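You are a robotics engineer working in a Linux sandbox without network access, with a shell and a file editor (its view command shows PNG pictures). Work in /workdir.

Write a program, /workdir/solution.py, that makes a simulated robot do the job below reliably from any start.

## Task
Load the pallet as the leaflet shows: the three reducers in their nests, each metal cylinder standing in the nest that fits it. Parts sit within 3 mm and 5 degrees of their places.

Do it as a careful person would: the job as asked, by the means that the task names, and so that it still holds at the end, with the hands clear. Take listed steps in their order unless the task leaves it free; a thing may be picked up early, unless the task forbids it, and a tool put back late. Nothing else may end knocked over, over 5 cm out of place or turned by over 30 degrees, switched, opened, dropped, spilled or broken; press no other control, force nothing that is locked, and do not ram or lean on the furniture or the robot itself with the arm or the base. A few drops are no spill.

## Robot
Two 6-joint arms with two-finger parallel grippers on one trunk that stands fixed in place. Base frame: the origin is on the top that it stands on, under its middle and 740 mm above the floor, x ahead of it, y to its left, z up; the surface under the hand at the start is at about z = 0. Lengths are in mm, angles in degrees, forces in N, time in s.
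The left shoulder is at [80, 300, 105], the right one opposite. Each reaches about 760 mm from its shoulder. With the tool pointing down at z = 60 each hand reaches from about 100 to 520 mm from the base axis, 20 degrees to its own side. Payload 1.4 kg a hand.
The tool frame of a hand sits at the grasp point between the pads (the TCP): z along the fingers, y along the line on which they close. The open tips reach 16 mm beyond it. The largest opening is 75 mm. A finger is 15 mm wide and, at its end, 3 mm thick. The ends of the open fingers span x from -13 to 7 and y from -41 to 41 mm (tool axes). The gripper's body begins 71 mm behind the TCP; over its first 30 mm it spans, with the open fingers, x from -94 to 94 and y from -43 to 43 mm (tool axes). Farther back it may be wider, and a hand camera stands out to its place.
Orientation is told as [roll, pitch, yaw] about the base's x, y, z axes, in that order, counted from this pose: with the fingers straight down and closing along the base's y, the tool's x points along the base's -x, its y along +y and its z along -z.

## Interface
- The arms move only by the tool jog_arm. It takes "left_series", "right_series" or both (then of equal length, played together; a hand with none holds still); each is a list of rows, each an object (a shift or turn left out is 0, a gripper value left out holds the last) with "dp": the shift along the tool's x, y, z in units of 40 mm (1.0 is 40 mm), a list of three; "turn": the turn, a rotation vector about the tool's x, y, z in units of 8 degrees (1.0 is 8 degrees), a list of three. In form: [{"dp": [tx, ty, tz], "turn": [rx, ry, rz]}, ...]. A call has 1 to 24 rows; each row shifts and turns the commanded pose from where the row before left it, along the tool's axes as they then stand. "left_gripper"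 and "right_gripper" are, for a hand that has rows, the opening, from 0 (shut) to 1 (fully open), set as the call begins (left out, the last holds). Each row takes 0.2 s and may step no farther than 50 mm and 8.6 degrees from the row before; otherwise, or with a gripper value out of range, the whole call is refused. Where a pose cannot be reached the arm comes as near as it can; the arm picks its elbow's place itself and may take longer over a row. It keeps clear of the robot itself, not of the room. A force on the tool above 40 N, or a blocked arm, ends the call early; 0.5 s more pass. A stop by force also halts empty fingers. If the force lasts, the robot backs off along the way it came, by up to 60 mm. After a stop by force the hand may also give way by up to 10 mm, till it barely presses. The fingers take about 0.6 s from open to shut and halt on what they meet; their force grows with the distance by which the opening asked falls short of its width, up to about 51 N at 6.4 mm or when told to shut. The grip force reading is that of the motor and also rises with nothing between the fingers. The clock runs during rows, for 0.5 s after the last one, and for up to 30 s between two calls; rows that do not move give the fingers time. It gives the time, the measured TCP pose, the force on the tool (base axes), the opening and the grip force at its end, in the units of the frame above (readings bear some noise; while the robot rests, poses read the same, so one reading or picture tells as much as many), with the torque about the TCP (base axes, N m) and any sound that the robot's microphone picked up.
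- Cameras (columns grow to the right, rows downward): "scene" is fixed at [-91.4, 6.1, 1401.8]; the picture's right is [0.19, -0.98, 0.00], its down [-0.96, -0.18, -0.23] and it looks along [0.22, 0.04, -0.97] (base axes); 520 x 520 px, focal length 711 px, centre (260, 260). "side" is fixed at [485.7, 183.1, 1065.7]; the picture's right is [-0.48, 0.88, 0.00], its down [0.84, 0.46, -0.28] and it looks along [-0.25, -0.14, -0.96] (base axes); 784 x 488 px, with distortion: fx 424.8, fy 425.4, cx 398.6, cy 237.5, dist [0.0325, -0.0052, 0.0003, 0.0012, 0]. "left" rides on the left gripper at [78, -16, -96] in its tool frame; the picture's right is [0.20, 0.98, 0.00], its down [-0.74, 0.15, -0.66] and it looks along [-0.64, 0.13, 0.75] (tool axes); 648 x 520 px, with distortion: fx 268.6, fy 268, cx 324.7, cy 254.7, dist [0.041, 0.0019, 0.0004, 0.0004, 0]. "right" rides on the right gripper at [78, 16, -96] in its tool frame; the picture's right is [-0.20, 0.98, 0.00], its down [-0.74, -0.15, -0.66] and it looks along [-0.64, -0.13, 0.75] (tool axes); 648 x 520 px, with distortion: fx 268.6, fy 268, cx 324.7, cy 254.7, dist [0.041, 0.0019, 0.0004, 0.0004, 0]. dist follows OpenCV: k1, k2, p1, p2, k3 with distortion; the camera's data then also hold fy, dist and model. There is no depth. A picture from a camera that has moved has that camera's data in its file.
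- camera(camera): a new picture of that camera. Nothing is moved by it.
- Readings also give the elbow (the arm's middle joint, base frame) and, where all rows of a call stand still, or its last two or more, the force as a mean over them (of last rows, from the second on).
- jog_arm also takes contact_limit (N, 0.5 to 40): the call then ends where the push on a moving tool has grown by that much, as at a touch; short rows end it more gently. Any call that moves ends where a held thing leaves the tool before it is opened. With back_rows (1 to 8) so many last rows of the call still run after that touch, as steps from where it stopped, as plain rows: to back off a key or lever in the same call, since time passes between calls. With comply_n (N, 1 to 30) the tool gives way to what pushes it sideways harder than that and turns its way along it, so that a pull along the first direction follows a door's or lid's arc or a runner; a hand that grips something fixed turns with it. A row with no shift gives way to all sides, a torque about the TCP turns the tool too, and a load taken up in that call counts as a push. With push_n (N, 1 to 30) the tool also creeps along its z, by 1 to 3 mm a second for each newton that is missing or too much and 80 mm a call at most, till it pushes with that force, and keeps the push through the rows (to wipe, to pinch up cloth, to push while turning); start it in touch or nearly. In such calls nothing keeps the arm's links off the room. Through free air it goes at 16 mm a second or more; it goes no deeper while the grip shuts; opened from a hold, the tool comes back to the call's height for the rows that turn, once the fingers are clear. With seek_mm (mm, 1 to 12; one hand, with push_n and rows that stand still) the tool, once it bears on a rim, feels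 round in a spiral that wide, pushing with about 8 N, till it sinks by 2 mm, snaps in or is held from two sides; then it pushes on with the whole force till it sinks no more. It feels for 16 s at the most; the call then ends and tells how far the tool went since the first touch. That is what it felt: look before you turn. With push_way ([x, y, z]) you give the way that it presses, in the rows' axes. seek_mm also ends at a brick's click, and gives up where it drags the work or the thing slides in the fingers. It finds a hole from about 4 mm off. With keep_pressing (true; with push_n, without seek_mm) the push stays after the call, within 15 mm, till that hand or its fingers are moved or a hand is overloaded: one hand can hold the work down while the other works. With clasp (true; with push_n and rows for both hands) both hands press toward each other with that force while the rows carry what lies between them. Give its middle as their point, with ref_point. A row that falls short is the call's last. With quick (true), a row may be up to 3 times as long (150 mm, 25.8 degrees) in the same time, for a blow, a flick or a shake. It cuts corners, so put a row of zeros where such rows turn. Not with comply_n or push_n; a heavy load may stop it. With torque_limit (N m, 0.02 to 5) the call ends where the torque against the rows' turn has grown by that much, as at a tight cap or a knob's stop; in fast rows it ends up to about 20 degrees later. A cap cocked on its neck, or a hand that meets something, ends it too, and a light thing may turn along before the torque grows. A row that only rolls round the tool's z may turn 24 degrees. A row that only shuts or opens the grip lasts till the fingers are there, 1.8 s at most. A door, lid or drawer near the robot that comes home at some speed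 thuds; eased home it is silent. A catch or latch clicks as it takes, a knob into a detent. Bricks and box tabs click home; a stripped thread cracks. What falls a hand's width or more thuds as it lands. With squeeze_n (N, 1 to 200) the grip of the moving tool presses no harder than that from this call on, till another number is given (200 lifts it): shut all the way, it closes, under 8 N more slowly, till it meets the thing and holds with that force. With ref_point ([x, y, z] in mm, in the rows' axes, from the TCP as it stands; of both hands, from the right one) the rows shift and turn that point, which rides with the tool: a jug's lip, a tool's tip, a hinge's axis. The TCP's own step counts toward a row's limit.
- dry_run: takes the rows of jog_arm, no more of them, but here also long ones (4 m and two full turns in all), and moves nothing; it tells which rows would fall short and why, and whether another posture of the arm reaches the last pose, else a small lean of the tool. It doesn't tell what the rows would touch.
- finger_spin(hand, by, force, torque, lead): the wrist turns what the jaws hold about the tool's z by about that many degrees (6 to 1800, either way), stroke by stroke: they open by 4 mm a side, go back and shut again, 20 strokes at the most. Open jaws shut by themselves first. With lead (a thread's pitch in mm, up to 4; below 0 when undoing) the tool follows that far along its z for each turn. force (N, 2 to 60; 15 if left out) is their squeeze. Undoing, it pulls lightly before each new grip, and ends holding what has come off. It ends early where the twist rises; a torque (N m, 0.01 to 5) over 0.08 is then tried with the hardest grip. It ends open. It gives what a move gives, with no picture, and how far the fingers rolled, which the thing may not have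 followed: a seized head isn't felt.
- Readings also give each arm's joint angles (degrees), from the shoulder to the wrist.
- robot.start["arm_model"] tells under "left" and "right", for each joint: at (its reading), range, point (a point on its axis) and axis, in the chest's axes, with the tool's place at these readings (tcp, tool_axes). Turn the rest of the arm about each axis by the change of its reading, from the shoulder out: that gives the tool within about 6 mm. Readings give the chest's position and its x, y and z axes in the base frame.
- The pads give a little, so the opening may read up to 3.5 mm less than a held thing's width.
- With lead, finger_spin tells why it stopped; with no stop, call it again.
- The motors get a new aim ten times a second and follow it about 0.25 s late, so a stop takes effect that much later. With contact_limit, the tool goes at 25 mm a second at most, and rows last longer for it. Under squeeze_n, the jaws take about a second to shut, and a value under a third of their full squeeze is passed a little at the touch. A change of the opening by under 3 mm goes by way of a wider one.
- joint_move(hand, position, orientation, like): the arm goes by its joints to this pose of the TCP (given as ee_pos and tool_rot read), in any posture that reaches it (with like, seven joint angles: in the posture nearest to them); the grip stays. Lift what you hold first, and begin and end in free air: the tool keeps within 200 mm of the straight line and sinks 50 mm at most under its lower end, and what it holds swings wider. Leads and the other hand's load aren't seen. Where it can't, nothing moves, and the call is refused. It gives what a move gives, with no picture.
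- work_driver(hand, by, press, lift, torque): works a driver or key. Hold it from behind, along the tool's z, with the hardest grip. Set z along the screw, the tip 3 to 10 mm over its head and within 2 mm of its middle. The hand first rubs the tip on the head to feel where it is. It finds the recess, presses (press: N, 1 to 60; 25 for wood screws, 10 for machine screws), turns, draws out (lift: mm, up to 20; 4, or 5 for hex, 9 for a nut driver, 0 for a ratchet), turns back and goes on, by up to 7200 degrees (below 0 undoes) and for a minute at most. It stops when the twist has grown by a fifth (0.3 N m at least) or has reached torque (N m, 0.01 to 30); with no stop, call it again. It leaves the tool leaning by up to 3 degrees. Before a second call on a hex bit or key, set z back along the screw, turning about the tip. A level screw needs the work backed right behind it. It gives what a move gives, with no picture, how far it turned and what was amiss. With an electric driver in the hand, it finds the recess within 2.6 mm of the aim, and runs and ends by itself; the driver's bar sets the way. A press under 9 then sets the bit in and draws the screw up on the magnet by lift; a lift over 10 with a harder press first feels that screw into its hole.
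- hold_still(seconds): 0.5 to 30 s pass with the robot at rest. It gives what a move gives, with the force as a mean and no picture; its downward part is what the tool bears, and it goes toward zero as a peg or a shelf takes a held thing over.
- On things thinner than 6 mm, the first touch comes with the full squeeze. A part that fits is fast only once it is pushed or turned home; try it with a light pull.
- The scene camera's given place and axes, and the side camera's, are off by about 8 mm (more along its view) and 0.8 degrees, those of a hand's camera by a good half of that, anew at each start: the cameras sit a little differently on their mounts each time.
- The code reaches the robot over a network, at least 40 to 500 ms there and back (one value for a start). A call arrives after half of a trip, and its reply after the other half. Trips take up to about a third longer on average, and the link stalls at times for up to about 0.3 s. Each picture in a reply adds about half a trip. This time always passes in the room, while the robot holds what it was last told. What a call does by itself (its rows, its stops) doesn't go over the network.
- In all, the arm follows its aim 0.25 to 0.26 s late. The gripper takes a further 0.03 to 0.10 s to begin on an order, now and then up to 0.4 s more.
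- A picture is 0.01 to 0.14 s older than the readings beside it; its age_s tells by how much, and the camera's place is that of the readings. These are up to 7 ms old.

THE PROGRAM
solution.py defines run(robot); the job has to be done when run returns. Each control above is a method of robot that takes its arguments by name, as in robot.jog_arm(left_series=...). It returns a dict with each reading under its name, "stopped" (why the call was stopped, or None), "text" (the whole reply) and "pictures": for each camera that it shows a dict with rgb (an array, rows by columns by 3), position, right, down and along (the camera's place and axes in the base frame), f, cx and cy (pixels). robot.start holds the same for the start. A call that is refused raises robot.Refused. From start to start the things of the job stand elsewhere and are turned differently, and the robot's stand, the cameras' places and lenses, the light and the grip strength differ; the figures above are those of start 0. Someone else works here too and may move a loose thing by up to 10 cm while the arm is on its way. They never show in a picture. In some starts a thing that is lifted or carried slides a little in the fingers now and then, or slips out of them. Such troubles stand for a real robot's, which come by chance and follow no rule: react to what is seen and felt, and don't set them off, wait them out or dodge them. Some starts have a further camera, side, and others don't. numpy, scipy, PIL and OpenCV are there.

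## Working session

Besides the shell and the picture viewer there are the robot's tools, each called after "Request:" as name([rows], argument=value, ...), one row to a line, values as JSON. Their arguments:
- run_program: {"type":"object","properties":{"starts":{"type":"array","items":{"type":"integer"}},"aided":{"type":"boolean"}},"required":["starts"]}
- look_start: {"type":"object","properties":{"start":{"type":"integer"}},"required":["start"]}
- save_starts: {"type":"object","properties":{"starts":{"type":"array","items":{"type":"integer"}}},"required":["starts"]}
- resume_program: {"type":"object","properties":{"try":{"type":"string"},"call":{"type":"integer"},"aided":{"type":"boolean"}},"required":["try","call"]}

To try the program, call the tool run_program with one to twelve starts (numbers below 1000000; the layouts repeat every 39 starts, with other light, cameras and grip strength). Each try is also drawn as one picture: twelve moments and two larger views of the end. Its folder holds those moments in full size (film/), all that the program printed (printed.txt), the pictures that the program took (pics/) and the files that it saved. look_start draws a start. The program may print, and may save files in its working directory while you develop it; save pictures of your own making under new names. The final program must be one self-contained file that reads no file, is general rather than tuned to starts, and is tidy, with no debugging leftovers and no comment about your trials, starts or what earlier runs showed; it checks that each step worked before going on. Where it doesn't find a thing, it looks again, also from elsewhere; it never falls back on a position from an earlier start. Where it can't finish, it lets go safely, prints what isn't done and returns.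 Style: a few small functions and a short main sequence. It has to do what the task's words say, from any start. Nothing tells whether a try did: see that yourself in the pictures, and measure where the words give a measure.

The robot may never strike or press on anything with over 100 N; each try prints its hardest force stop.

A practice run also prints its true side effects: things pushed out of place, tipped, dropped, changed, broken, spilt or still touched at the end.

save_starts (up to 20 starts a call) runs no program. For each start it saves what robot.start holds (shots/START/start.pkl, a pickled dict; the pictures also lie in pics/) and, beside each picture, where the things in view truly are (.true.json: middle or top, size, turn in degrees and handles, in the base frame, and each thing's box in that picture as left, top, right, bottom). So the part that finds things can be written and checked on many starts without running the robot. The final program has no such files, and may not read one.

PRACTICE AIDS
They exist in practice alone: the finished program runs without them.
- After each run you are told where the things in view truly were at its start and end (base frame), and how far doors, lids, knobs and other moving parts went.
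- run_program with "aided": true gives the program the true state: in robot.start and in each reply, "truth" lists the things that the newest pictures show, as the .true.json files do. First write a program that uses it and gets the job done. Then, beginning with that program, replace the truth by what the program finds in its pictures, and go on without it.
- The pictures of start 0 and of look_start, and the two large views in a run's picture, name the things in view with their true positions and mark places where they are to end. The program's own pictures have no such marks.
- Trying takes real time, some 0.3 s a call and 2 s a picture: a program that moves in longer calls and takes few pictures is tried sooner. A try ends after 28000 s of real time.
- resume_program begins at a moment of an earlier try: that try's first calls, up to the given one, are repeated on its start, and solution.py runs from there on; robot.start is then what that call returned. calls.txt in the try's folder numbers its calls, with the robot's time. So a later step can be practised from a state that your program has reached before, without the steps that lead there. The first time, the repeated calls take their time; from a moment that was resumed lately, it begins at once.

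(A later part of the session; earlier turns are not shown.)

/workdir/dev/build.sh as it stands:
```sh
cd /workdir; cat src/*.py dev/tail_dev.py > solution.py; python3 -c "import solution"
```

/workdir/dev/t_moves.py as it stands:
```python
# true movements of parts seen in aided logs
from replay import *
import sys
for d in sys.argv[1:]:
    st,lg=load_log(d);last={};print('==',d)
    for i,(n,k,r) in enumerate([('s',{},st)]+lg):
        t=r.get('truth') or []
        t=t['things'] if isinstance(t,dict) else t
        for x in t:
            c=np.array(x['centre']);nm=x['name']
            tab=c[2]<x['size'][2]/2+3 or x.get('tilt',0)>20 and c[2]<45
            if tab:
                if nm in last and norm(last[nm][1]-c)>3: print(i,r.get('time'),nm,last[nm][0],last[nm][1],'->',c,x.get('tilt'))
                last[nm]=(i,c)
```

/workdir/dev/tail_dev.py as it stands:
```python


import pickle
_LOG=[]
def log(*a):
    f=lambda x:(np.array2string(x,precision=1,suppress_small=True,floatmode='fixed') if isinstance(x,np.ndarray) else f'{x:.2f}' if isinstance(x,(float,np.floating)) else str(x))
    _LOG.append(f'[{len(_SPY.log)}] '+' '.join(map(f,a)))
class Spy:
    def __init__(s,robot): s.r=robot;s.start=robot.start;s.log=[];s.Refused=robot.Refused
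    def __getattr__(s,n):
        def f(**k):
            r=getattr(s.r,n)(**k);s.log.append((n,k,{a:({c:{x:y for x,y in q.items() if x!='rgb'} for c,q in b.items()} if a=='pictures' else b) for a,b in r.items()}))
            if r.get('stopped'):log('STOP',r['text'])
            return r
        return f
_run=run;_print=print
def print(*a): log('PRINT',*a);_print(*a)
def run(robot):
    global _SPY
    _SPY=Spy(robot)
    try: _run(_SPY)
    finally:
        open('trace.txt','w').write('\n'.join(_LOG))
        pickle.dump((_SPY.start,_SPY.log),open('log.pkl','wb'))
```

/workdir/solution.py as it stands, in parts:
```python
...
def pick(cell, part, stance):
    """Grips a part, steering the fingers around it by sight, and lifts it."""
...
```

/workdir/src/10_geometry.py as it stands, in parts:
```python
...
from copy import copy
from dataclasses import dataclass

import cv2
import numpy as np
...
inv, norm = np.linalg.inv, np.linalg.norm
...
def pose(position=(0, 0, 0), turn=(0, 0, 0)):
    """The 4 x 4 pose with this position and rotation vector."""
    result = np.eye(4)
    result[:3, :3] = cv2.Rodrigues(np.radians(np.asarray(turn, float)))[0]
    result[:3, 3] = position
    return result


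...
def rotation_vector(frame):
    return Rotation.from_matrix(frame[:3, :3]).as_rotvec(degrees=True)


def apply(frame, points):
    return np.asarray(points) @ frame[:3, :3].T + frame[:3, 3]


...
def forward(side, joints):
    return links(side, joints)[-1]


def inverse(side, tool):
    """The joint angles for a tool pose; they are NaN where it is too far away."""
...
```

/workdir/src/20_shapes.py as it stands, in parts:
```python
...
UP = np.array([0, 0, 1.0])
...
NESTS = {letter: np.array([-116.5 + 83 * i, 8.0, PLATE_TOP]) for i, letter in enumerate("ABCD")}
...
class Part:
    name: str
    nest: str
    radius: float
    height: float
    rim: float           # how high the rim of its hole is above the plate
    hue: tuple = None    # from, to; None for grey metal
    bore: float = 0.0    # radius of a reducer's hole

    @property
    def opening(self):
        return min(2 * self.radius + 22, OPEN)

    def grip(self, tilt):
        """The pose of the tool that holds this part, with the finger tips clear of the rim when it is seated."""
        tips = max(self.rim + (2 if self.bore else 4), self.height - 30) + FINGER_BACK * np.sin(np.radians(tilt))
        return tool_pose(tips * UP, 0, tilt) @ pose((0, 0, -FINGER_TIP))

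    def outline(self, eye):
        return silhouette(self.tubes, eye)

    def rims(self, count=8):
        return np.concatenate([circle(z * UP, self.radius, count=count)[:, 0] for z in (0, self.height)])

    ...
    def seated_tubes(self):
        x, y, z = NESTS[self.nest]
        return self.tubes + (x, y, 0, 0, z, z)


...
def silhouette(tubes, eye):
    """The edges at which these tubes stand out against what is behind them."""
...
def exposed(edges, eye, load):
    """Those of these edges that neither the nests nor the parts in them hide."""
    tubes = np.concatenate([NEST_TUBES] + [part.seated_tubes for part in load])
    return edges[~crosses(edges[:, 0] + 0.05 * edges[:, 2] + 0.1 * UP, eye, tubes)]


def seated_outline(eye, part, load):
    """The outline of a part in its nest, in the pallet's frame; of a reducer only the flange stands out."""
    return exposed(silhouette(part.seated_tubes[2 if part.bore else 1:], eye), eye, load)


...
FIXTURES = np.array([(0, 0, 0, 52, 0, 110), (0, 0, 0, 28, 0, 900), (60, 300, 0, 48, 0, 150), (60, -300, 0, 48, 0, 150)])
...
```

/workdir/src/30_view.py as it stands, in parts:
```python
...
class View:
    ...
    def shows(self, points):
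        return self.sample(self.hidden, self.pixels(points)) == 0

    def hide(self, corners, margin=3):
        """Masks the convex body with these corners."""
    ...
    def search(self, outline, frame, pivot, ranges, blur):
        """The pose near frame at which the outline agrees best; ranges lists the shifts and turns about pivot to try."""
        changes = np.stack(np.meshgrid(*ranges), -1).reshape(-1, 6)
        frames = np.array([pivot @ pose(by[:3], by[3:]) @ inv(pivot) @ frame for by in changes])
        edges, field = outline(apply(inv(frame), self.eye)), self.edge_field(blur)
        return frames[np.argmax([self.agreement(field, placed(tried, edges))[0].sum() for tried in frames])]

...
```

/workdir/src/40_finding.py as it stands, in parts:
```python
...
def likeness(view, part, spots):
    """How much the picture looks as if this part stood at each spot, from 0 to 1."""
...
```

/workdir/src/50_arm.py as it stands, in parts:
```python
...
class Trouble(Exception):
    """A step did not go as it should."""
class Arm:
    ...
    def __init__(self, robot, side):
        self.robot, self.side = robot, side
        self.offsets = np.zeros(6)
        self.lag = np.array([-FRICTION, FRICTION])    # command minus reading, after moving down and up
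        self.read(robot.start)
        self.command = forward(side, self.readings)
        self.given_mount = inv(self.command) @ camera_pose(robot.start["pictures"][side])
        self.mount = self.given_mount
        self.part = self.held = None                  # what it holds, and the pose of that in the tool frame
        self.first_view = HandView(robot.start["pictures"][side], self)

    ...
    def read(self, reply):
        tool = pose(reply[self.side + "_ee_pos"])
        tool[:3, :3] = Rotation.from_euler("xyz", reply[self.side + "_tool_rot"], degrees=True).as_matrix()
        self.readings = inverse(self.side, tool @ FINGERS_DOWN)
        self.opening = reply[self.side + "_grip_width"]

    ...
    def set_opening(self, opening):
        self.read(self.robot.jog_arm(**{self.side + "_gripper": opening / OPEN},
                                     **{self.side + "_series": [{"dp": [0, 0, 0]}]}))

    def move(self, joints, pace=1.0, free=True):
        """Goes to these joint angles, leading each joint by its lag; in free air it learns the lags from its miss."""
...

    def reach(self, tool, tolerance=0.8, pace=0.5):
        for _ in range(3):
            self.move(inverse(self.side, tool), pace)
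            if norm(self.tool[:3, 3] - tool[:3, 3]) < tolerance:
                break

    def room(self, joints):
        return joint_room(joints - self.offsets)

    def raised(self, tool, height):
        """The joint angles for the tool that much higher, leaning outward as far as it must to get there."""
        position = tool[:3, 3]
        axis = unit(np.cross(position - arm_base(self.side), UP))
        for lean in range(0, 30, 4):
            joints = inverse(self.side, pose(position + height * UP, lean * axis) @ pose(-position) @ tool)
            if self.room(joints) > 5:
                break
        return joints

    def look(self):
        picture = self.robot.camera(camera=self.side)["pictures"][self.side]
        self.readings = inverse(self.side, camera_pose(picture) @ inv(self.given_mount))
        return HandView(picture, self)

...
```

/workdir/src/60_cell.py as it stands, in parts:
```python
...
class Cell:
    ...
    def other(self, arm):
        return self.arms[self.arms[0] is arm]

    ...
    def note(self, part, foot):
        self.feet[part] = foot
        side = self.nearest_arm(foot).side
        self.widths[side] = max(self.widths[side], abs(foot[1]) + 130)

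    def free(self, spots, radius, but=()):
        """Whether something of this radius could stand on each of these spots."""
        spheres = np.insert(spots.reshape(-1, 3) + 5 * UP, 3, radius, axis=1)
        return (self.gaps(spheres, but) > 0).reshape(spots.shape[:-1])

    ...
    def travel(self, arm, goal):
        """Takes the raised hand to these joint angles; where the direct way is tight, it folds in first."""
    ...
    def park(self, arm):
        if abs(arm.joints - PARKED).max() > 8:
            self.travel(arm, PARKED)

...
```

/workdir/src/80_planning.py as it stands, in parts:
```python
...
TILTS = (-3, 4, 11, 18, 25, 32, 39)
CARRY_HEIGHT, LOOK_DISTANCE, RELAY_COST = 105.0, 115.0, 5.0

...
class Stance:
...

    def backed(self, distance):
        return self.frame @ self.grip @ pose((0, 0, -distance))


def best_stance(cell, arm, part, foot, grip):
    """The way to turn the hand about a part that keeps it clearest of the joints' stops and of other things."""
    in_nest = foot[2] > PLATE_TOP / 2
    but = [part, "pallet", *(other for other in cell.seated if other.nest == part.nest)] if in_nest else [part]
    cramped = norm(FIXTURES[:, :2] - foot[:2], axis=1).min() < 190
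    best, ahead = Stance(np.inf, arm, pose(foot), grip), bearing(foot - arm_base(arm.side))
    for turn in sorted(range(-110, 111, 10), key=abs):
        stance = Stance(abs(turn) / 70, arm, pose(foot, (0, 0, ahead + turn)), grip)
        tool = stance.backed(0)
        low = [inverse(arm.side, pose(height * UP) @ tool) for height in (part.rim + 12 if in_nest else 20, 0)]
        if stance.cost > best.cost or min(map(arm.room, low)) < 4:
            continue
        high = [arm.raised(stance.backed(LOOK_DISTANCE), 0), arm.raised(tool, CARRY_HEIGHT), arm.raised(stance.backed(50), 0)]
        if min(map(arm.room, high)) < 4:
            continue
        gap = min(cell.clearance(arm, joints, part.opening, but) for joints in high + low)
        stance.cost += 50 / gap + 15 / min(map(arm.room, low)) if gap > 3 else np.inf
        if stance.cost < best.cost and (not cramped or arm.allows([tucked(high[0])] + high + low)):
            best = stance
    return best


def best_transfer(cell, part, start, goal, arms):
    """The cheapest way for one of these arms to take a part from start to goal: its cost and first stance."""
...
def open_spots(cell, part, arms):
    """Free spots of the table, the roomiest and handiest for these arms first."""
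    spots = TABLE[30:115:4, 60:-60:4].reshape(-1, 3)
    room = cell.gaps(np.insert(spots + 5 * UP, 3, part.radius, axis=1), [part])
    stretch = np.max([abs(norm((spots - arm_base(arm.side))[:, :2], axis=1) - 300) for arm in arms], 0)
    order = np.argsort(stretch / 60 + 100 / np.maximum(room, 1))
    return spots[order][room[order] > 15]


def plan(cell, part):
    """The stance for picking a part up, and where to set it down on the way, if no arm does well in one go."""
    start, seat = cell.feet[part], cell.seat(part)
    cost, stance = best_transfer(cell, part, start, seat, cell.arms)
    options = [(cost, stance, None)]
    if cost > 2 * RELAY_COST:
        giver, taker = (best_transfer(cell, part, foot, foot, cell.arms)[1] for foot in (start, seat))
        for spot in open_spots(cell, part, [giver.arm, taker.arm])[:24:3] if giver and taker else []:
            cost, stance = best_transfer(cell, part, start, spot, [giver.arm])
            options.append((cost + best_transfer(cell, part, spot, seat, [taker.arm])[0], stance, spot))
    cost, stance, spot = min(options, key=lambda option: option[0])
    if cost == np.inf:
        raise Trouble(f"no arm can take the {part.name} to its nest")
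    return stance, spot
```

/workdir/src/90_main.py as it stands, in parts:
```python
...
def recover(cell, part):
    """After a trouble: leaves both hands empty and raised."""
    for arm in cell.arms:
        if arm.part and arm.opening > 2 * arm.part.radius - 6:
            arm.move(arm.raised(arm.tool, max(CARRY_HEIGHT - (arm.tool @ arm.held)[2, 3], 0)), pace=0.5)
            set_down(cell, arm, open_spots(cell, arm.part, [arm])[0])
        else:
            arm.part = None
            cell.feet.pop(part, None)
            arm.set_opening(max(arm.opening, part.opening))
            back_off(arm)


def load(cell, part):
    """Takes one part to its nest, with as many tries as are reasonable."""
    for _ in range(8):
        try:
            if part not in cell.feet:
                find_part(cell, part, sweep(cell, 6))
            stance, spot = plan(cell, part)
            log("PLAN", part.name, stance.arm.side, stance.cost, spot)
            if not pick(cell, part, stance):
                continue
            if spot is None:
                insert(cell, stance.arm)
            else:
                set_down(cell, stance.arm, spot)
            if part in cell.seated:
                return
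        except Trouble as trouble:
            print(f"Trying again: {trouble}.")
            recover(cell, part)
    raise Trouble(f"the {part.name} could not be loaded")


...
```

View /workdir/view/a.png

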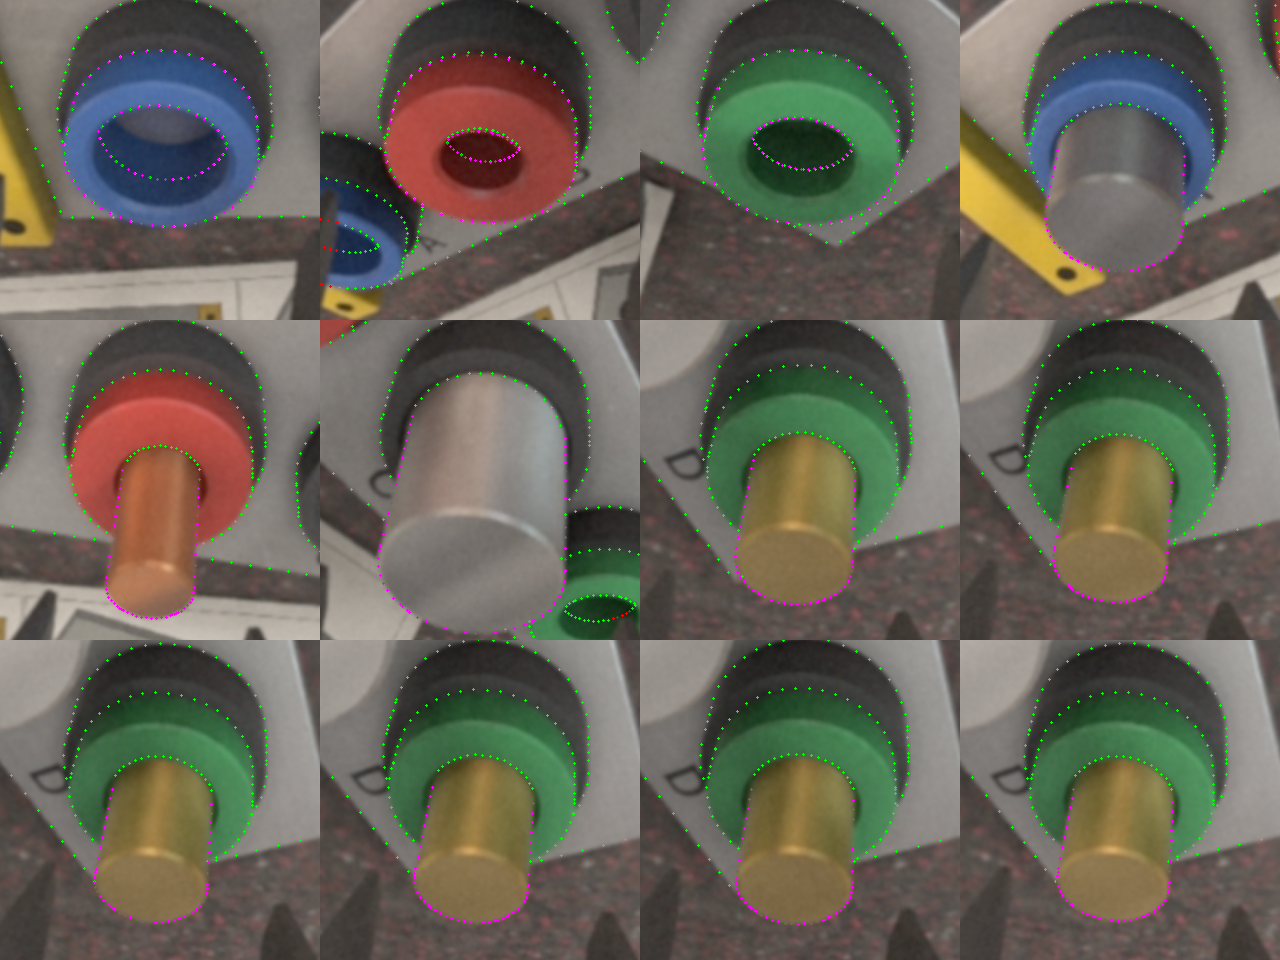

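```bash
cd /workdir && python3 - <<'E'
p='src/20_shapes.py';s=open(p).read()
s=s.replace('''    """The outline of a part in its nest, in the pallet's frame; of a reducer only the flange stands out."""
    return exposed(silhouette(part.seated_tubes[2 if part.bore else 1:], eye), eye, load)
''','''    """The outline of what stands out of a part's nest, in the pallet's frame."""
    tubes = part.seated_tubes[-2:] * (1, 1, 0, 1, 1, 1)
    return exposed(silhouette(tubes, eye), eye, load)
''')
open(p,'w').write(s)

p='src/80_planning.py';s=open(p).read()
s=s.replace("CARRY_HEIGHT, LOOK_DISTANCE, RELAY_COST = 105.0, 115.0, 5.0","CARRY_HEIGHT, LOOK_DISTANCE, RELAY_COST = 115.0, 115.0, 4.0")
s=s.replace('''        return self.frame @ self.grip @ pose((0, 0, -distance))
''','''        """The joint angles with the tool drawn back along its fingers."""
        return self.arm.raised(self.tool @ pose((0, 0, -distance)), 0)

    def lifted(self, height=CARRY_HEIGHT):
        """The joint angles with the part's foot so high above the table."""
        return self.arm.raised(self.tool, height - self.frame[2, 3])


def cramped(spots):
    """Which spots are so near the robot's body that the arms may refuse to go there."""
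    return cdist(spots[:, :2], FIXTURES[:, :2]).min(1) < 190
''')
s=s.replace('''    def backed(self, distance):''','''    @property
    def tool(self):
        return self.frame @ self.grip

    def backed(self, distance):''')
s=s.replace('''    cramped = norm(FIXTURES[:, :2] - foot[:2], axis=1).min() < 190
''','')
s=s.replace('''        tool = stance.backed(0)
        low = [inverse(arm.side, pose(height * UP) @ tool) for''','''        low = [inverse(arm.side, pose(height * UP) @ stance.tool) for''')
s=s.replace("high = [arm.raised(stance.backed(LOOK_DISTANCE), 0), arm.raised(tool, CARRY_HEIGHT), arm.raised(stance.backed(50), 0)]","high = [stance.backed(LOOK_DISTANCE), stance.lifted(), stance.backed(45)]")
s=s.replace("(not cramped or arm.allows","(not cramped(foot[None]) or arm.allows")
s=s.replace("    return spots[order][room[order] > 15]","    return spots[order][(room[order] > 15) & ~cramped(spots[order])]")
s=s.replace("if cost > 2 * RELAY_COST:","if cost > 3 * RELAY_COST:").replace("options.append((cost + best_transfer(cell, part, spot, seat, [taker.arm])[0], stance, spot))","options.append((cost + best_transfer(cell, part, spot, seat, [taker.arm])[0] + RELAY_COST, stance, spot))")
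open(p,'w').write(s)
E
cat > src/85_handling.py <<'E'
# ---------------------------------------------------------------- picking and placing

def track(view, part, frame, in_front):
    """Fits a part that stands within a few millimetres of frame."""
    pivot, shifts = frame @ pose(part.height / 2 * UP), np.arange(-6, 7, 2)
    frame = view.search(part.outline, frame, pivot, [shifts, shifts, shifts[1::2] / 2, 0, 0, 0], blur=1)
    return view.fit(part.outline, frame, (5, 5, 3, 0.4, 0.4, 0.01), pivot, (4, 3, 2, 2), in_front=in_front)


def spot_part(cell, view, part, frame):
    """The pose of a part in a picture from some way off; it may have been moved since it was last seen."""
    shifts = np.stack(np.meshgrid(*[np.arange(-135, 136, 3.0)] * 2, 0), -1).reshape(-1, 3)
    spots = frame[:3, 3] + shifts
    possible = (norm(shifts, axis=1) < 15) | cell.free(spots, part.radius - 10, [part])
    shifts = shifts[possible & view.shows(spots + part.height * UP)]
    scores = likeness(view, part, frame[:3, 3] + shifts) - 0.1 * (norm(shifts, axis=1) > 15)
    if scores.max(initial=0) < 0.2:
        raise Trouble(f"the {part.name} is no longer where it was seen")
    log("spot", scores.max(), shifts[scores.argmax()])
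    return pose(shifts[scores.argmax()]) @ frame


def approach(cell, part, stance):
    """Steers the open fingers around a part by sight; gives False if it stands too far off for this stance."""
    arm = stance.arm
    cell.park(cell.other(arm))
    arm.set_opening(part.opening)
    cell.travel(arm, stance.backed(LOOK_DISTANCE))
    view = arm.look()
    stance.frame = spot_part(cell, view, part, stance.frame)
    if norm(stance.frame[:3, 3] - cell.feet[part]) > 25:
        cell.note(part, stance.frame[:3, 3])
        return False
    for step in range(6):
        fit = track(view, part, stance.frame, cell.tubes(but=[part]))
        log("pick", fit.share, fit.frame[:3, 3], (inv(view.tool) @ fit.frame @ stance.grip)[:3, 3])
        if fit.share < 0.3:
            raise Trouble(f"the {part.name} is no longer where it was seen")
        stance.frame = pose(fit.frame[:3, 3] - stance.frame[:3, 3]) @ stance.frame
        distance = norm(stance.tool[:3, 3] - view.tool[:3, 3])
        if distance < 1.6 + 0.3 * step:
            return True
        if step == 0:
            arm.reach(stance.backed(45), tolerance=6)
        else:
            if distance > 30:
                arm.reach(stance.backed(20), tolerance=4)
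            arm.reach(stance.backed(0), tolerance=1.5)
        view = arm.look()
    raise Trouble(f"the fingers did not get around the {part.name}")


def take(cell, part, stance):
    """Closes the fingers on a part and lifts it."""
    arm = stance.arm
    arm.set_opening(0)
    log("grip", arm.opening, 2 * part.radius)
    if not -5 < arm.opening - 2 * part.radius < 2:
        raise Trouble(f"the fingers did not close on the {part.name}")
    arm.part, arm.held, arm.empty_lag = part, inv(stance.grip), arm.lag.copy()
    del cell.feet[part]
    arm.move(stance.lifted(55), pace=0.5)
    arm.reach(stance.lifted(), tolerance=8, pace=1)


def look_with_load(arm):
    """A picture that measures anew how the part sits in the fingers, and then has that part masked."""
    view, part = arm.look(), arm.part
    bare = copy(view)
    bare.hidden = view.border
    frame = view.tool @ arm.held
    pivot = pose(view.tool[:3, 3] - frame[:3, 3]) @ frame
    slides = [np.arange(-9, 10, 1.5), 0, np.arange(-18, 7, 1.5), 0, np.arange(-12, 13, 3), 0]
    stayed, slid = (bare.fit(part.outline, start, (3, 1, 3, 0.4, 1.5, 0.01), pivot, (5, 3, 2, 2))
                    for start in (frame, bare.search(part.outline, frame, pivot, slides, blur=1)))
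    fit = slid if slid.share > stayed.share + 0.1 else stayed
    log("held", stayed.share, slid.share, (inv(frame) @ fit.frame)[:3, 3], rotation_vector(inv(frame) @ fit.frame))
    if fit.share < 0.3:
        raise Trouble(f"the {part.name} is not seen in the fingers")
    arm.held = inv(view.tool) @ fit.frame
    view.hide(apply(fit.frame, part.rims(16)))
    return view


def track_pallet(view, pallet, nest, load):
    """Fits the pallet with this load in a close picture of one nest."""
    outline, pivot, shifts = partial(pallet_outline, load=load), pallet @ pose(nest), np.arange(-12, 13, 2)
    frame = view.search(outline, pallet, pivot, [shifts, shifts, shifts[4:9:2], 0, 0, 0], blur=1)
    fit = view.fit(outline, frame, (4, 4, 3, 0.5, 0.5, 1), pivot, (5, 3, 2, 2))
    log("pallet", fit.share, fit.count, (inv(pallet) @ fit.frame @ pose(nest))[:3, 3] - nest, rotation_vector(inv(pallet) @ fit.frame))
    return fit


def carry(cell, arm, foot):
    """Takes the held part to above this place; gives the pose in which it is to stand there."""
    stance = best_stance(cell, arm, arm.part, foot, inv(arm.held))
    if stance.cost == np.inf:
        raise Trouble(f"the {arm.part.name} cannot be set down as it is held")
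    cell.travel(arm, stance.lifted())
    return stance.frame


def lower(arm, floor, beyond):
    """Lowers the held part to the level of floor, never aiming far below where it is; gives the height it got to."""
    start = arm.tool

    def height(tool):
        return (inv(floor) @ tool @ arm.held)[2, 3]

    for step in range(6):
        aim = max(height(arm.tool) - 15 - 2 * step, -beyond)
        arm.move(inverse(arm.side, pose((aim - height(start)) * floor[:3, 2]) @ start), pace=0.15, free=False)
        log("   lower", aim, (inv(floor) @ arm.tool @ arm.held)[:3, 3])
        if aim == -beyond:
            break
    return height(arm.tool)


def let_go(cell, arm, foot):
    """Opens the fingers and draws them back a little."""
    arm.set_opening(arm.part.opening)
    cell.note(arm.part, foot)
    arm.part, arm.lag = None, arm.empty_lag
    arm.move(arm.raised(arm.tool @ pose((0, 0, -45)), 0), pace=0.6)


def back_off(arm):
    """Raises the hand till its fingers are above all parts."""
    rise = CARRY_HEIGHT + 15 - arm.tool[2, 3]
    if rise > 0:
        arm.move(arm.raised(arm.tool @ pose((0, 0, -rise)), 10))


def set_down(cell, arm, spot):
    """Stands the held part on the table."""
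    frame = carry(cell, arm, spot)
    for height in (45, 16):
        look_with_load(arm)
        arm.reach(arm.raised(frame @ inv(arm.held), height), tolerance=3)
    lower(arm, frame, beyond=14)
    arm.move(arm.joints, free=False)
    let_go(cell, arm, spot)
    back_off(arm)


def line_up(cell, arm, pallet, aim):
    """Brings the held part by sight to just over aim, its pose on the pallet; gives the pallet's pose as last seen."""
    part = arm.part
    for step in range(12):
        view = look_with_load(arm)
        fit = track_pallet(view, pallet, NESTS[part.nest], cell.seated)
        if fit.share > 0.5 and fit.count > 40:
            pallet = fit.frame
        elif step > 0 or view.shows(apply(pallet @ aim, part.rims())).all():
            raise Trouble("the pallet is no longer where it was seen")
        now = inv(pallet @ aim) @ view.tool @ arm.held
        miss, height, lean = norm(now[:2, 3]), now[2, 3] - part.rim, np.degrees(np.arccos(now[2, 2]))
        log("   line", now[:3, 3], lean, arm.opening)
        if height < 9 and miss < 1 + 0.15 * step and lean < 3:
            return pallet
        far = height > 40 or miss > 12 or lean > 6
        tool = pallet @ aim @ inv(arm.held)
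        if lean < 2.5 and not far:
            tool = pose((pallet @ aim - view.tool @ arm.held)[:3, 3]) @ view.tool
        arm.reach(arm.raised(tool, part.rim + (20 if far else 5)), tolerance=3 if far else 1)
    raise Trouble(f"the {part.name} could not be lined up")


def insert(cell, arm):
    """Lines the held part up over its nest and lowers it in; if it sticks, it aims a little differently."""
    part, pallet = arm.part, cell.pallet
    seat = inv(pallet) @ carry(cell, arm, cell.seat(part))
    for ahead in (0, 1.5, -1.5, 0):
        pallet = line_up(cell, arm, pallet, seat @ pose((ahead, 0, 0)))
        over = arm.joints
        if lower(arm, pallet @ seat, beyond=4) < 5:
            let_go(cell, arm, cell.seat(part))
            return pallet
        arm.move(over, pace=0.3, free=False)
    raise Trouble(f"the {part.name} does not go into its nest")


def is_seated(view, pallet, part, load):
    """Whether a picture shows this part down in its nest."""
    seat = pallet @ pose(NESTS[part.nest])
    fit = view.fit(partial(seated_outline, part=part, load=load), pallet, (0.7, 0.7, 4, 0.7, 0.7, 0.01), seat, (4, 3, 2, 2))
    miss = inv(seat) @ fit.frame @ pose(NESTS[part.nest])
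    log("seated", part.name, fit.share, fit.count, miss[:3, 3])
    return fit.share > 0.45 and norm(miss[:3, 3] - UP) < 3


def confirm(cell, arm, part, pallet):
    """Counts a part that was just let go as loaded if it is seen in its nest, and takes the hand away."""
    view, load = arm.look(), cell.seated + [part]
    if is_seated(view, track_pallet(view, pallet, NESTS[part.nest], load).frame, part, load):
        cell.seated = load
    back_off(arm)


E
python3 - <<'E'
p='/workdir/src/90_main.py';s=open(p).read()
s=s.replace('''            if not pick(cell, part, stance):
                continue
            if spot is None:
                insert(cell, stance.arm)''','''            if not approach(cell, part, stance):
                continue
            take(cell, part, stance)
            if spot is None:
                confirm(cell, stance.arm, part, insert(cell, stance.arm))''')
s=s.replace('''            arm.part = None
            cell.feet.pop''','''            arm.part, arm.lag = None, arm.empty_lag if arm.part else arm.lag
            cell.feet.pop''')
open(p,'w').write(s)
p='/workdir/src/50_arm.py';s=open(p).read()
s=s.replace('''    def reach(self, tool, tolerance=0.8, pace=0.5):
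        for _ in range(3):
            self.move(inverse(self.side, tool), pace)
            if norm(self.tool[:3, 3] - tool[:3, 3]) < tolerance:
                break
''','''    def reach(self, joints, tolerance, pace=0.5):
        """Moves to these joint angles, and again while the tool misses its place by more than tolerance."""
        for _ in range(3):
            self.move(joints, pace)
            if norm((self.tool - forward(self.side, joints))[:3, 3]) < tolerance:
                break
''')
s=s.replace('''        self.read(robot.start)
''','''        self.empty_lag = self.lag
        self.read(robot.start)
''')
open(p,'w').write(s)
p='/workdir/src/10_geometry.py';s=open(p).read()
s=s.replace("from dataclasses import dataclass\n","from dataclasses import dataclass\nfrom functools import partial\n")
open(p,'w').write(s)
p='/workdir/dev/tail_dev.py';s=open(p).read()
s=s.replace("log('STOP',r['text'])","log('STOP',r['time'],r['text'].split('\\n')[-1])")
open(p,'w').write(s)
E
sh dev/build.sh
```

```text
(no output)
```

```bash
cd /workdir && sed -i 's/            if self.room(joints) > 5:/            if self.room(joints) > 3:/' src/50_arm.py && sed -i 's/if min(map(arm.room, high)) < 4:/if min(map(arm.room, high)) < 3:/' src/80_planning.py && sh dev/build.sh && cat > dev/summ.py <<'E'
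# short summary of runs: summ.py 015
import sys,glob,re,numpy as np
for d in sorted(glob.glob(f'/workdir/runs/{sys.argv[1]}*'),key=lambda d:int(d.split('start')[-1])):
    L=open(d+'/trace.txt').read().split('\n');g=lambda k:[l for l in L if re.match(r'\[\d+\] +'+k,l)]
    sh=lambda k,i:min([float(l.split()[i]) for l in g(k)],default=0)
    print(d.split('/')[-1],'plans',len(g('PLAN')),'picks',len(g('pick')),'lines',len(g('line')),'lowers',len(g('lower')),'minshare pick %.2f pallet %.2f held %.2f seated %.2f'%(sh('pick',2),sh('pallet',2),min([max(map(float,l.split()[2:4])) for l in g('held')],default=0),sh('seated',4)))
    for l in L:
        if re.search('STOP|Trying|Stopped|NOTE',l) or 'PLAN' in l and 'None' not in l: print('    ',l[:130])
E
```

```text
(no output)
```

Request:
run_program(starts=[6,7,8,9,10,11], aided=true)

```text
start 6: the program crashed; ended at 312 s after 174 calls; force stops 0; side effects: none; picture: runs/015_start6/film.png
truly, at the start (base frame, mm): loading pallet middle [291.0, 145.0, 16.0], turned -95.0 degrees; blue reducer middle [464.0, 190.0, 16.0], turned -163.0 degrees; red reducer middle [451.0, 304.0, 16.0], turned 111.0 degrees; green reducer middle [181.0, 483.0, 16.0], turned 18.0 degrees; steel cylinder middle [471.0, 8.0, 29.0], turned 97.0 degrees; copper cylinder middle [160.0, -224.0, 38.0], turned 148.0 degrees; aluminium cylinder middle [437.0, -193.0, 35.0], turned 5.0 degrees; brass cylinder middle [434.0, -84.0, 33.0], turned -89.0 degrees; leaflet middle [643.0, 190.0, 133.0], turned -89.0 degrees
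truly, at the end (base frame, mm): loading pallet middle [291.0, 145.0, 16.0], turned -95.0 degrees; blue reducer middle [309.0, 259.0, 30.0], turned -156.0 degrees; red reducer middle [302.0, 178.0, 30.0], turned 53.0 degrees; green reducer middle [288.0, 14.0, 30.0], turned -106.0 degrees; steel cylinder middle [468.0, 10.0, 29.0], turned 95.0 degrees; copper cylinder middle [160.0, -224.0, 38.0], turned 148.0 degrees; aluminium cylinder middle [437.0, -193.0, 35.0], turned 5.0 degrees; brass cylinder middle [434.0, -84.0, 33.0], turned -89.0 degrees; leaflet middle [643.0, 190.0, 133.0], turned -89.0 degrees
Trying again: the left arm was stopped: stopped in row 7 (left hand): the held thing left the tool; the commanded pose is now the measured one.
Traceback (most recent call last):
  File "solution.py", line 1234, in load
    take(cell, part, stance)
    ~~~~^^^^^^^^^^^^^^^^^^^^
  File "solution.py", line 1071, in take
    arm.move(stance.lifted(55), pace=0.5)
    ~~~~~~~~^^^^^^^^^^^^^^^^^^^^^^^^^^^^^
  File "solution.py", line 599, in move
    self.jog([start + lead + way * share for share in shares] + [goal + lead, goal + rest])
    ~~~~~~~~^^^^^^^^^^^^^^^^^^^^^^^^^^^^^^^^^^^^^^^^^^^^^^^^^^^^^^^^^^^^^^^^^^^^^^^^^^^^^^^
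  File "solution.py", line 573, in jog
    raise Trouble(f"the {self.side} arm was stopped: {reply['stopped']}")
<run_path>.Trouble: the left arm was stopped: stopped in row 7 (left hand): the held thing left the tool; the commanded pose is now the measured one

During handling of the above exception, another exception occurred:

Traceback (most recent call last):
  File "solution.py", line 1279, in run
    try: _run(_SPY)
         ~~~~^^^^^^
  File "solution.py", line 1252, in run
    load(cell, part)
    ~~~~^^^^^^^^^^^^
  File "solution.py", line 1243, in load
    recover(cell, part)
    ~~~~~~~^^^^^^^^^^^^
  File "solution.py", line 1220, in recover
    arm.set_opening(max(arm.opening, part.opening))
    ~~~~~~~~~~~~~~~^^^^^^^^^^^^^^^^^^^^^^^^^^^^^^^^
  File "solution.py", line 583, in set_opening
    self.read(self.robot.jog_arm(**{self.side + "_gripper": opening / OPEN},
              ~~~~~~~~~~~~~~~~~~^^^^^^^^^^^^^^^^^^^^^^^^^^^^^^^^^^^^^^^^^^^^
  File "solution.py", line 1270, in f
    r=getattr(s.r,n)(**k);s.log.append((n,k,{a:({c:{x:y for x,y in q.items() if x!='rgb'} for c,q in b.items()} if a=='pictures' else b) for a,b in r.items()}))
Refused: 1.0013333333333332 is not a number from 0 to 1

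start 7: the program ran to its end; ended at 1333 s after 719 calls; force stops 0; side effects: none; picture: runs/015_start7/film.png
truly, at the start (base frame, mm): loading pallet middle [266.0, -15.0, 16.0], turned 104.0 degrees; blue reducer middle [330.0, 283.0, 16.0], turned 33.0 degrees; red reducer middle [529.0, 254.0, 16.0], turned 22.0 degrees; green reducer middle [187.0, 278.0, 16.0], turned 94.0 degrees; steel cylinder middle [302.0, -298.0, 29.0], turned 132.0 degrees; copper cylinder middle [359.0, -409.0, 38.0], turned -55.0 degrees; aluminium cylinder middle [419.0, -61.0, 35.0], turned 20.0 degrees; brass cylinder middle [171.0, -371.0, 33.0], turned -44.0 degrees; leaflet middle [623.0, -82.0, 133.0], turned -86.0 degrees
truly, at the end (base frame, mm): loading pallet middle [266.0, -15.0, 16.0], turned 104.0 degrees; blue reducer middle [286.0, -128.0, 30.0], turned -28.0 degrees; red reducer middle [266.0, -50.0, 30.0], turned -24.0 degrees; green reducer middle [227.0, 109.0, 30.0], turned 17.0 degrees; steel cylinder middle [286.0, -128.0, 43.0], turned -161.0 degrees; copper cylinder middle [381.0, -422.0, 13.0], turned -117.0 degrees; aluminium cylinder middle [419.0, -61.0, 35.0], turned 20.0 degrees; brass cylinder middle [171.0, -371.0, 33.0], turned -44.0 degrees; leaflet middle [623.0, -82.0, 133.0], turned -86.0 degrees
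Trying again: the red reducer is no longer where it was seen.
Trying again: the right arm was stopped: stopped in row 1 (right hand): the held thing left the tool; the commanded pose is now the measured one.
Trying again: the copper cylinder was not found.
Trying again: the copper cylinder was not found.
Trying again: the copper cylinder was not found.
Trying again: the copper cylinder was not found.
Trying again: the copper cylinder was not found.
Trying again: the copper cylinder was not found.
Trying again: the copper cylinder was not found.
Stopped: the copper cylinder could not be loaded.
Not done: copper cylinder, aluminium cylinder, brass cylinder

start 8: the program ran to its end; ended at 530 s after 334 calls; force stops 0; side effects: none; picture: runs/015_start8/film.png
truly, at the start (base frame, mm): loading pallet middle [306.0, 108.0, 16.0], turned -87.0 degrees; blue reducer middle [446.0, 237.0, 16.0], turned -105.0 degrees; red reducer middle [424.0, 428.0, 16.0], turned -176.0 degrees; green reducer middle [177.0, 387.0, 16.0], turned -11.0 degrees; steel cylinder middle [428.0, 107.0, 29.0], turned 52.0 degrees; copper cylinder middle [395.0, -153.0, 38.0], turned -46.0 degrees; aluminium cylinder middle [434.0, -54.0, 35.0], turned 63.0 degrees; brass cylinder middle [387.0, -211.0, 33.0], turned 35.0 degrees; leaflet middle [604.0, 51.0, 133.0], turned -88.0 degrees
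truly, at the end (base frame, mm): loading pallet middle [306.0, 108.0, 16.0], turned -87.0 degrees; blue reducer middle [308.0, 224.0, 30.0], turned -112.0 degrees; red reducer middle [313.0, 142.0, 30.0], turned 121.0 degrees; green reducer middle [322.0, -21.0, 30.0], turned -139.0 degrees; steel cylinder middle [309.0, 224.0, 43.0], turned 23.0 degrees; copper cylinder middle [314.0, 142.0, 52.0], turned -68.0 degrees; aluminium cylinder middle [317.0, 60.0, 49.0], turned 114.0 degrees; brass cylinder middle [322.0, -21.0, 47.0], turned 67.0 degrees
Trying again: the fingers did not get around the copper cylinder.
The pallet is loaded.

start 9: the program ran to its end; ended at 586 s after 329 calls; force stops 0; side effects: none; picture: runs/015_start9/film.png
truly, at the start (base frame, mm): loading pallet middle [289.0, -45.0, 16.0], turned 18.0 degrees; blue reducer middle [163.0, 123.0, 16.0], turned -155.0 degrees; red reducer middle [306.0, 299.0, 16.0], turned 32.0 degrees; green reducer middle [420.0, 222.0, 16.0], turned -129.0 degrees; steel cylinder middle [293.0, -231.0, 29.0], turned -28.0 degrees; copper cylinder middle [515.0, -361.0, 38.0], turned -79.0 degrees; aluminium cylinder middle [240.0, -465.0, 35.0], turned 42.0 degrees; brass cylinder middle [431.0, -414.0, 33.0], turned 51.0 degrees; leaflet middle [626.0, -92.0, 133.0], turned -85.0 degrees
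truly, at the end (base frame, mm): loading pallet middle [289.0, -45.0, 16.0], turned 18.0 degrees; blue reducer middle [176.0, -72.0, 30.0], turned -118.0 degrees; red reducer middle [255.0, -47.0, 30.0], turned -99.0 degrees; green reducer middle [411.0, 3.0, 30.0], turned -157.0 degrees; steel cylinder middle [176.0, -72.0, 43.0], turned 31.0 degrees; copper cylinder middle [254.0, -47.0, 52.0], turned -27.0 degrees; aluminium cylinder middle [332.0, -22.0, 49.0], turned 153.0 degrees; brass cylinder middle [411.0, 4.0, 47.0], turned 112.0 degrees
The pallet is loaded.

start 10: the program ran to its end; ended at 1060 s after 600 calls; force stops 0; side effects: none; picture: runs/015_start10/film.png
truly, at the start (base frame, mm): loading pallet middle [195.0, 57.0, 16.0], turned -86.0 degrees; blue reducer middle [455.0, 225.0, 16.0], turned 155.0 degrees; red reducer middle [278.0, 559.0, 16.0], turned -146.0 degrees; green reducer middle [336.0, 377.0, 16.0], turned -45.0 degrees; steel cylinder middle [482.0, -179.0, 29.0], turned -6.0 degrees; copper cylinder middle [423.0, 7.0, 38.0], turned -24.0 degrees; aluminium cylinder middle [408.0, -185.0, 35.0], turned -9.0 degrees; brass cylinder middle [371.0, 166.0, 33.0], turned 146.0 degrees; leaflet middle [646.0, 219.0, 133.0], turned -94.0 degrees
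truly, at the end (base frame, mm): loading pallet middle [195.0, 57.0, 16.0], turned -86.0 degrees; blue reducer middle [195.0, 173.0, 30.0], turned 156.0 degrees; red reducer middle [201.0, 91.0, 30.0], turned 116.0 degrees; green reducer middle [209.0, -74.0, 39.0], turned -127.0 degrees; steel cylinder middle [482.0, -179.0, 29.0], turned -6.0 degrees; copper cylinder middle [423.0, 7.0, 38.0], turned -24.0 degrees; aluminium cylinder middle [408.0, -185.0, 35.0], turned -9.0 degrees; brass cylinder middle [371.0, 166.0, 33.0], turned 146.0 degrees
Trying again: the left arm was stopped: stopped in row 4 (left hand): the held thing left the tool; the commanded pose is now the measured one.
Trying again: the green reducer was not found.
Trying again: the green reducer was not found.
Trying again: the green reducer was not found.
Trying again: the green reducer was not found.
Trying again: the green reducer was not found.
Trying again: the green reducer was not found.
Trying again: the green reducer was not found.
Stopped: the green reducer could not be loaded.
Not done: green reducer, steel cylinder, copper cylinder, aluminium cylinder, brass cylinder

start 11: the program ran to its end; ended at 500 s after 355 calls; force stops 0; side effects: none; picture: runs/015_start11/film.png
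truly, at the start (base frame, mm): loading pallet middle [195.0, 76.0, 16.0], turned -94.0 degrees; blue reducer middle [179.0, 392.0, 16.0], turned -76.0 degrees; red reducer middle [340.0, 269.0, 16.0], turned 47.0 degrees; green reducer middle [366.0, 481.0, 16.0], turned 130.0 degrees; steel cylinder middle [310.0, -3.0, 29.0], turned -33.0 degrees; copper cylinder middle [381.0, -37.0, 38.0], turned -65.0 degrees; aluminium cylinder middle [395.0, 35.0, 35.0], turned -176.0 degrees; brass cylinder middle [300.0, -170.0, 33.0], turned 9.0 degrees; leaflet middle [545.0, 74.0, 133.0], turned -91.0 degrees
truly, at the end (base frame, mm): loading pallet middle [195.0, 76.0, 16.0], turned -94.0 degrees; blue reducer middle [211.0, 190.0, 30.0], turned -163.0 degrees; red reducer middle [206.0, 109.0, 30.0], turned 0.0 degrees; green reducer middle [194.0, -55.0, 30.0], turned 30.0 degrees; steel cylinder middle [211.0, 190.0, 43.0], turned -48.0 degrees; copper cylinder middle [206.0, 109.0, 52.0], turned -30.0 degrees; aluminium cylinder middle [200.0, 27.0, 49.0], turned 169.0 degrees; brass cylinder middle [194.0, -55.0, 47.0], turned -18.0 degrees; leaflet middle [545.0, 74.0, 133.0], turned -91.0 degrees
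The pallet is loaded.
```

```bash
cd /workdir/dev; python3 summ.py 015; python3 t_moves.py 015_start{6,7,8,9,10,11}
```

```text
015_start6 plans 4 picks 12 lines 15 lowers 10 minshare pick 0.70 pallet 0.86 held 0.80 seated 0.93
     [170] STOP 307.30 stopped in row 7 (left hand): the held thing left the tool; the commanded pose is now the measured one
     [171] PRINT Trying again: the left arm was stopped: stopped in row 7 (left hand): the held thing left the tool; the commanded pose
015_start7 plans 6 picks 17 lines 18 lowers 24 minshare pick 0.05 pallet 0.81 held 0.75 seated 0.88
     [84] PRINT Trying again: the red reducer is no longer where it was seen.
     [242] STOP 400.40 stopped in row 1 (right hand): the held thing left the tool; the commanded pose is now the measured one
     [243] PRINT Trying again: the right arm was stopped: stopped in row 1 (right hand): the held thing left the tool; the commanded po
     [313] PRINT Trying again: the copper cylinder was not found.
     [382] PRINT Trying again: the copper cylinder was not found.
     [451] PRINT Trying again: the copper cylinder was not found.
     [515] PRINT Trying again: the copper cylinder was not found.
     [585] PRINT Trying again: the copper cylinder was not found.
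     [653] PRINT Trying again: the copper cylinder was not found.
     [717] PRINT Trying again: the copper cylinder was not found.
     [719] PRINT Stopped: the copper cylinder could not be loaded.
015_start8 plans 8 picks 28 lines 28 lowers 17 minshare pick 0.55 pallet 0.79 held 0.74 seated 0.77
     [209] PRINT Trying again: the fingers did not get around the copper cylinder.
015_start9 plans 7 picks 21 lines 33 lowers 34 minshare pick 0.61 pallet 0.83 held 0.72 seated 0.84
015_start10 plans 3 picks 11 lines 7 lowers 4 minshare pick 0.75 pallet 0.85 held 0.67 seated 0.92
     [147] STOP 221.10 stopped in row 4 (left hand): the held thing left the tool; the commanded pose is now the measured one
     [148] PRINT Trying again: the left arm was stopped: stopped in row 4 (left hand): the held thing left the tool; the commanded pose
     [212] PRINT Trying again: the green reducer was not found.
     [276] PRINT Trying again: the green reducer was not found.
     [340] PRINT Trying again: the green reducer was not found.
     [405] PRINT Trying again: the green reducer was not found.
     [469] PRINT Trying again: the green reducer was not found.
     [533] PRINT Trying again: the green reducer was not found.
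     [598] PRINT Trying again: the green reducer was not found.
     [600] PRINT Stopped: the green reducer could not be loaded.
015_start11 plans 7 picks 24 lines 24 lowers 17 minshare pick 0.74 pallet 0.81 held 0.71 seated 0.89
== 015_start6
170 307.3 steel cylinder 169 [471.   8.  29.] -> [468.  10.  29.] 0
== 015_start7
83 156.6 red reducer 82 [529. 254.  16.] -> [468. 256.  16.] 0
241 399.5 copper cylinder 240 [ 359. -410.   38.] -> [ 393. -428.   22.] 74
242 400.4 copper cylinder 241 [ 393. -428.   22.] -> [ 381. -422.   13.] 90
== 015_start8
== 015_start9
== 015_start10
== 015_start11
```

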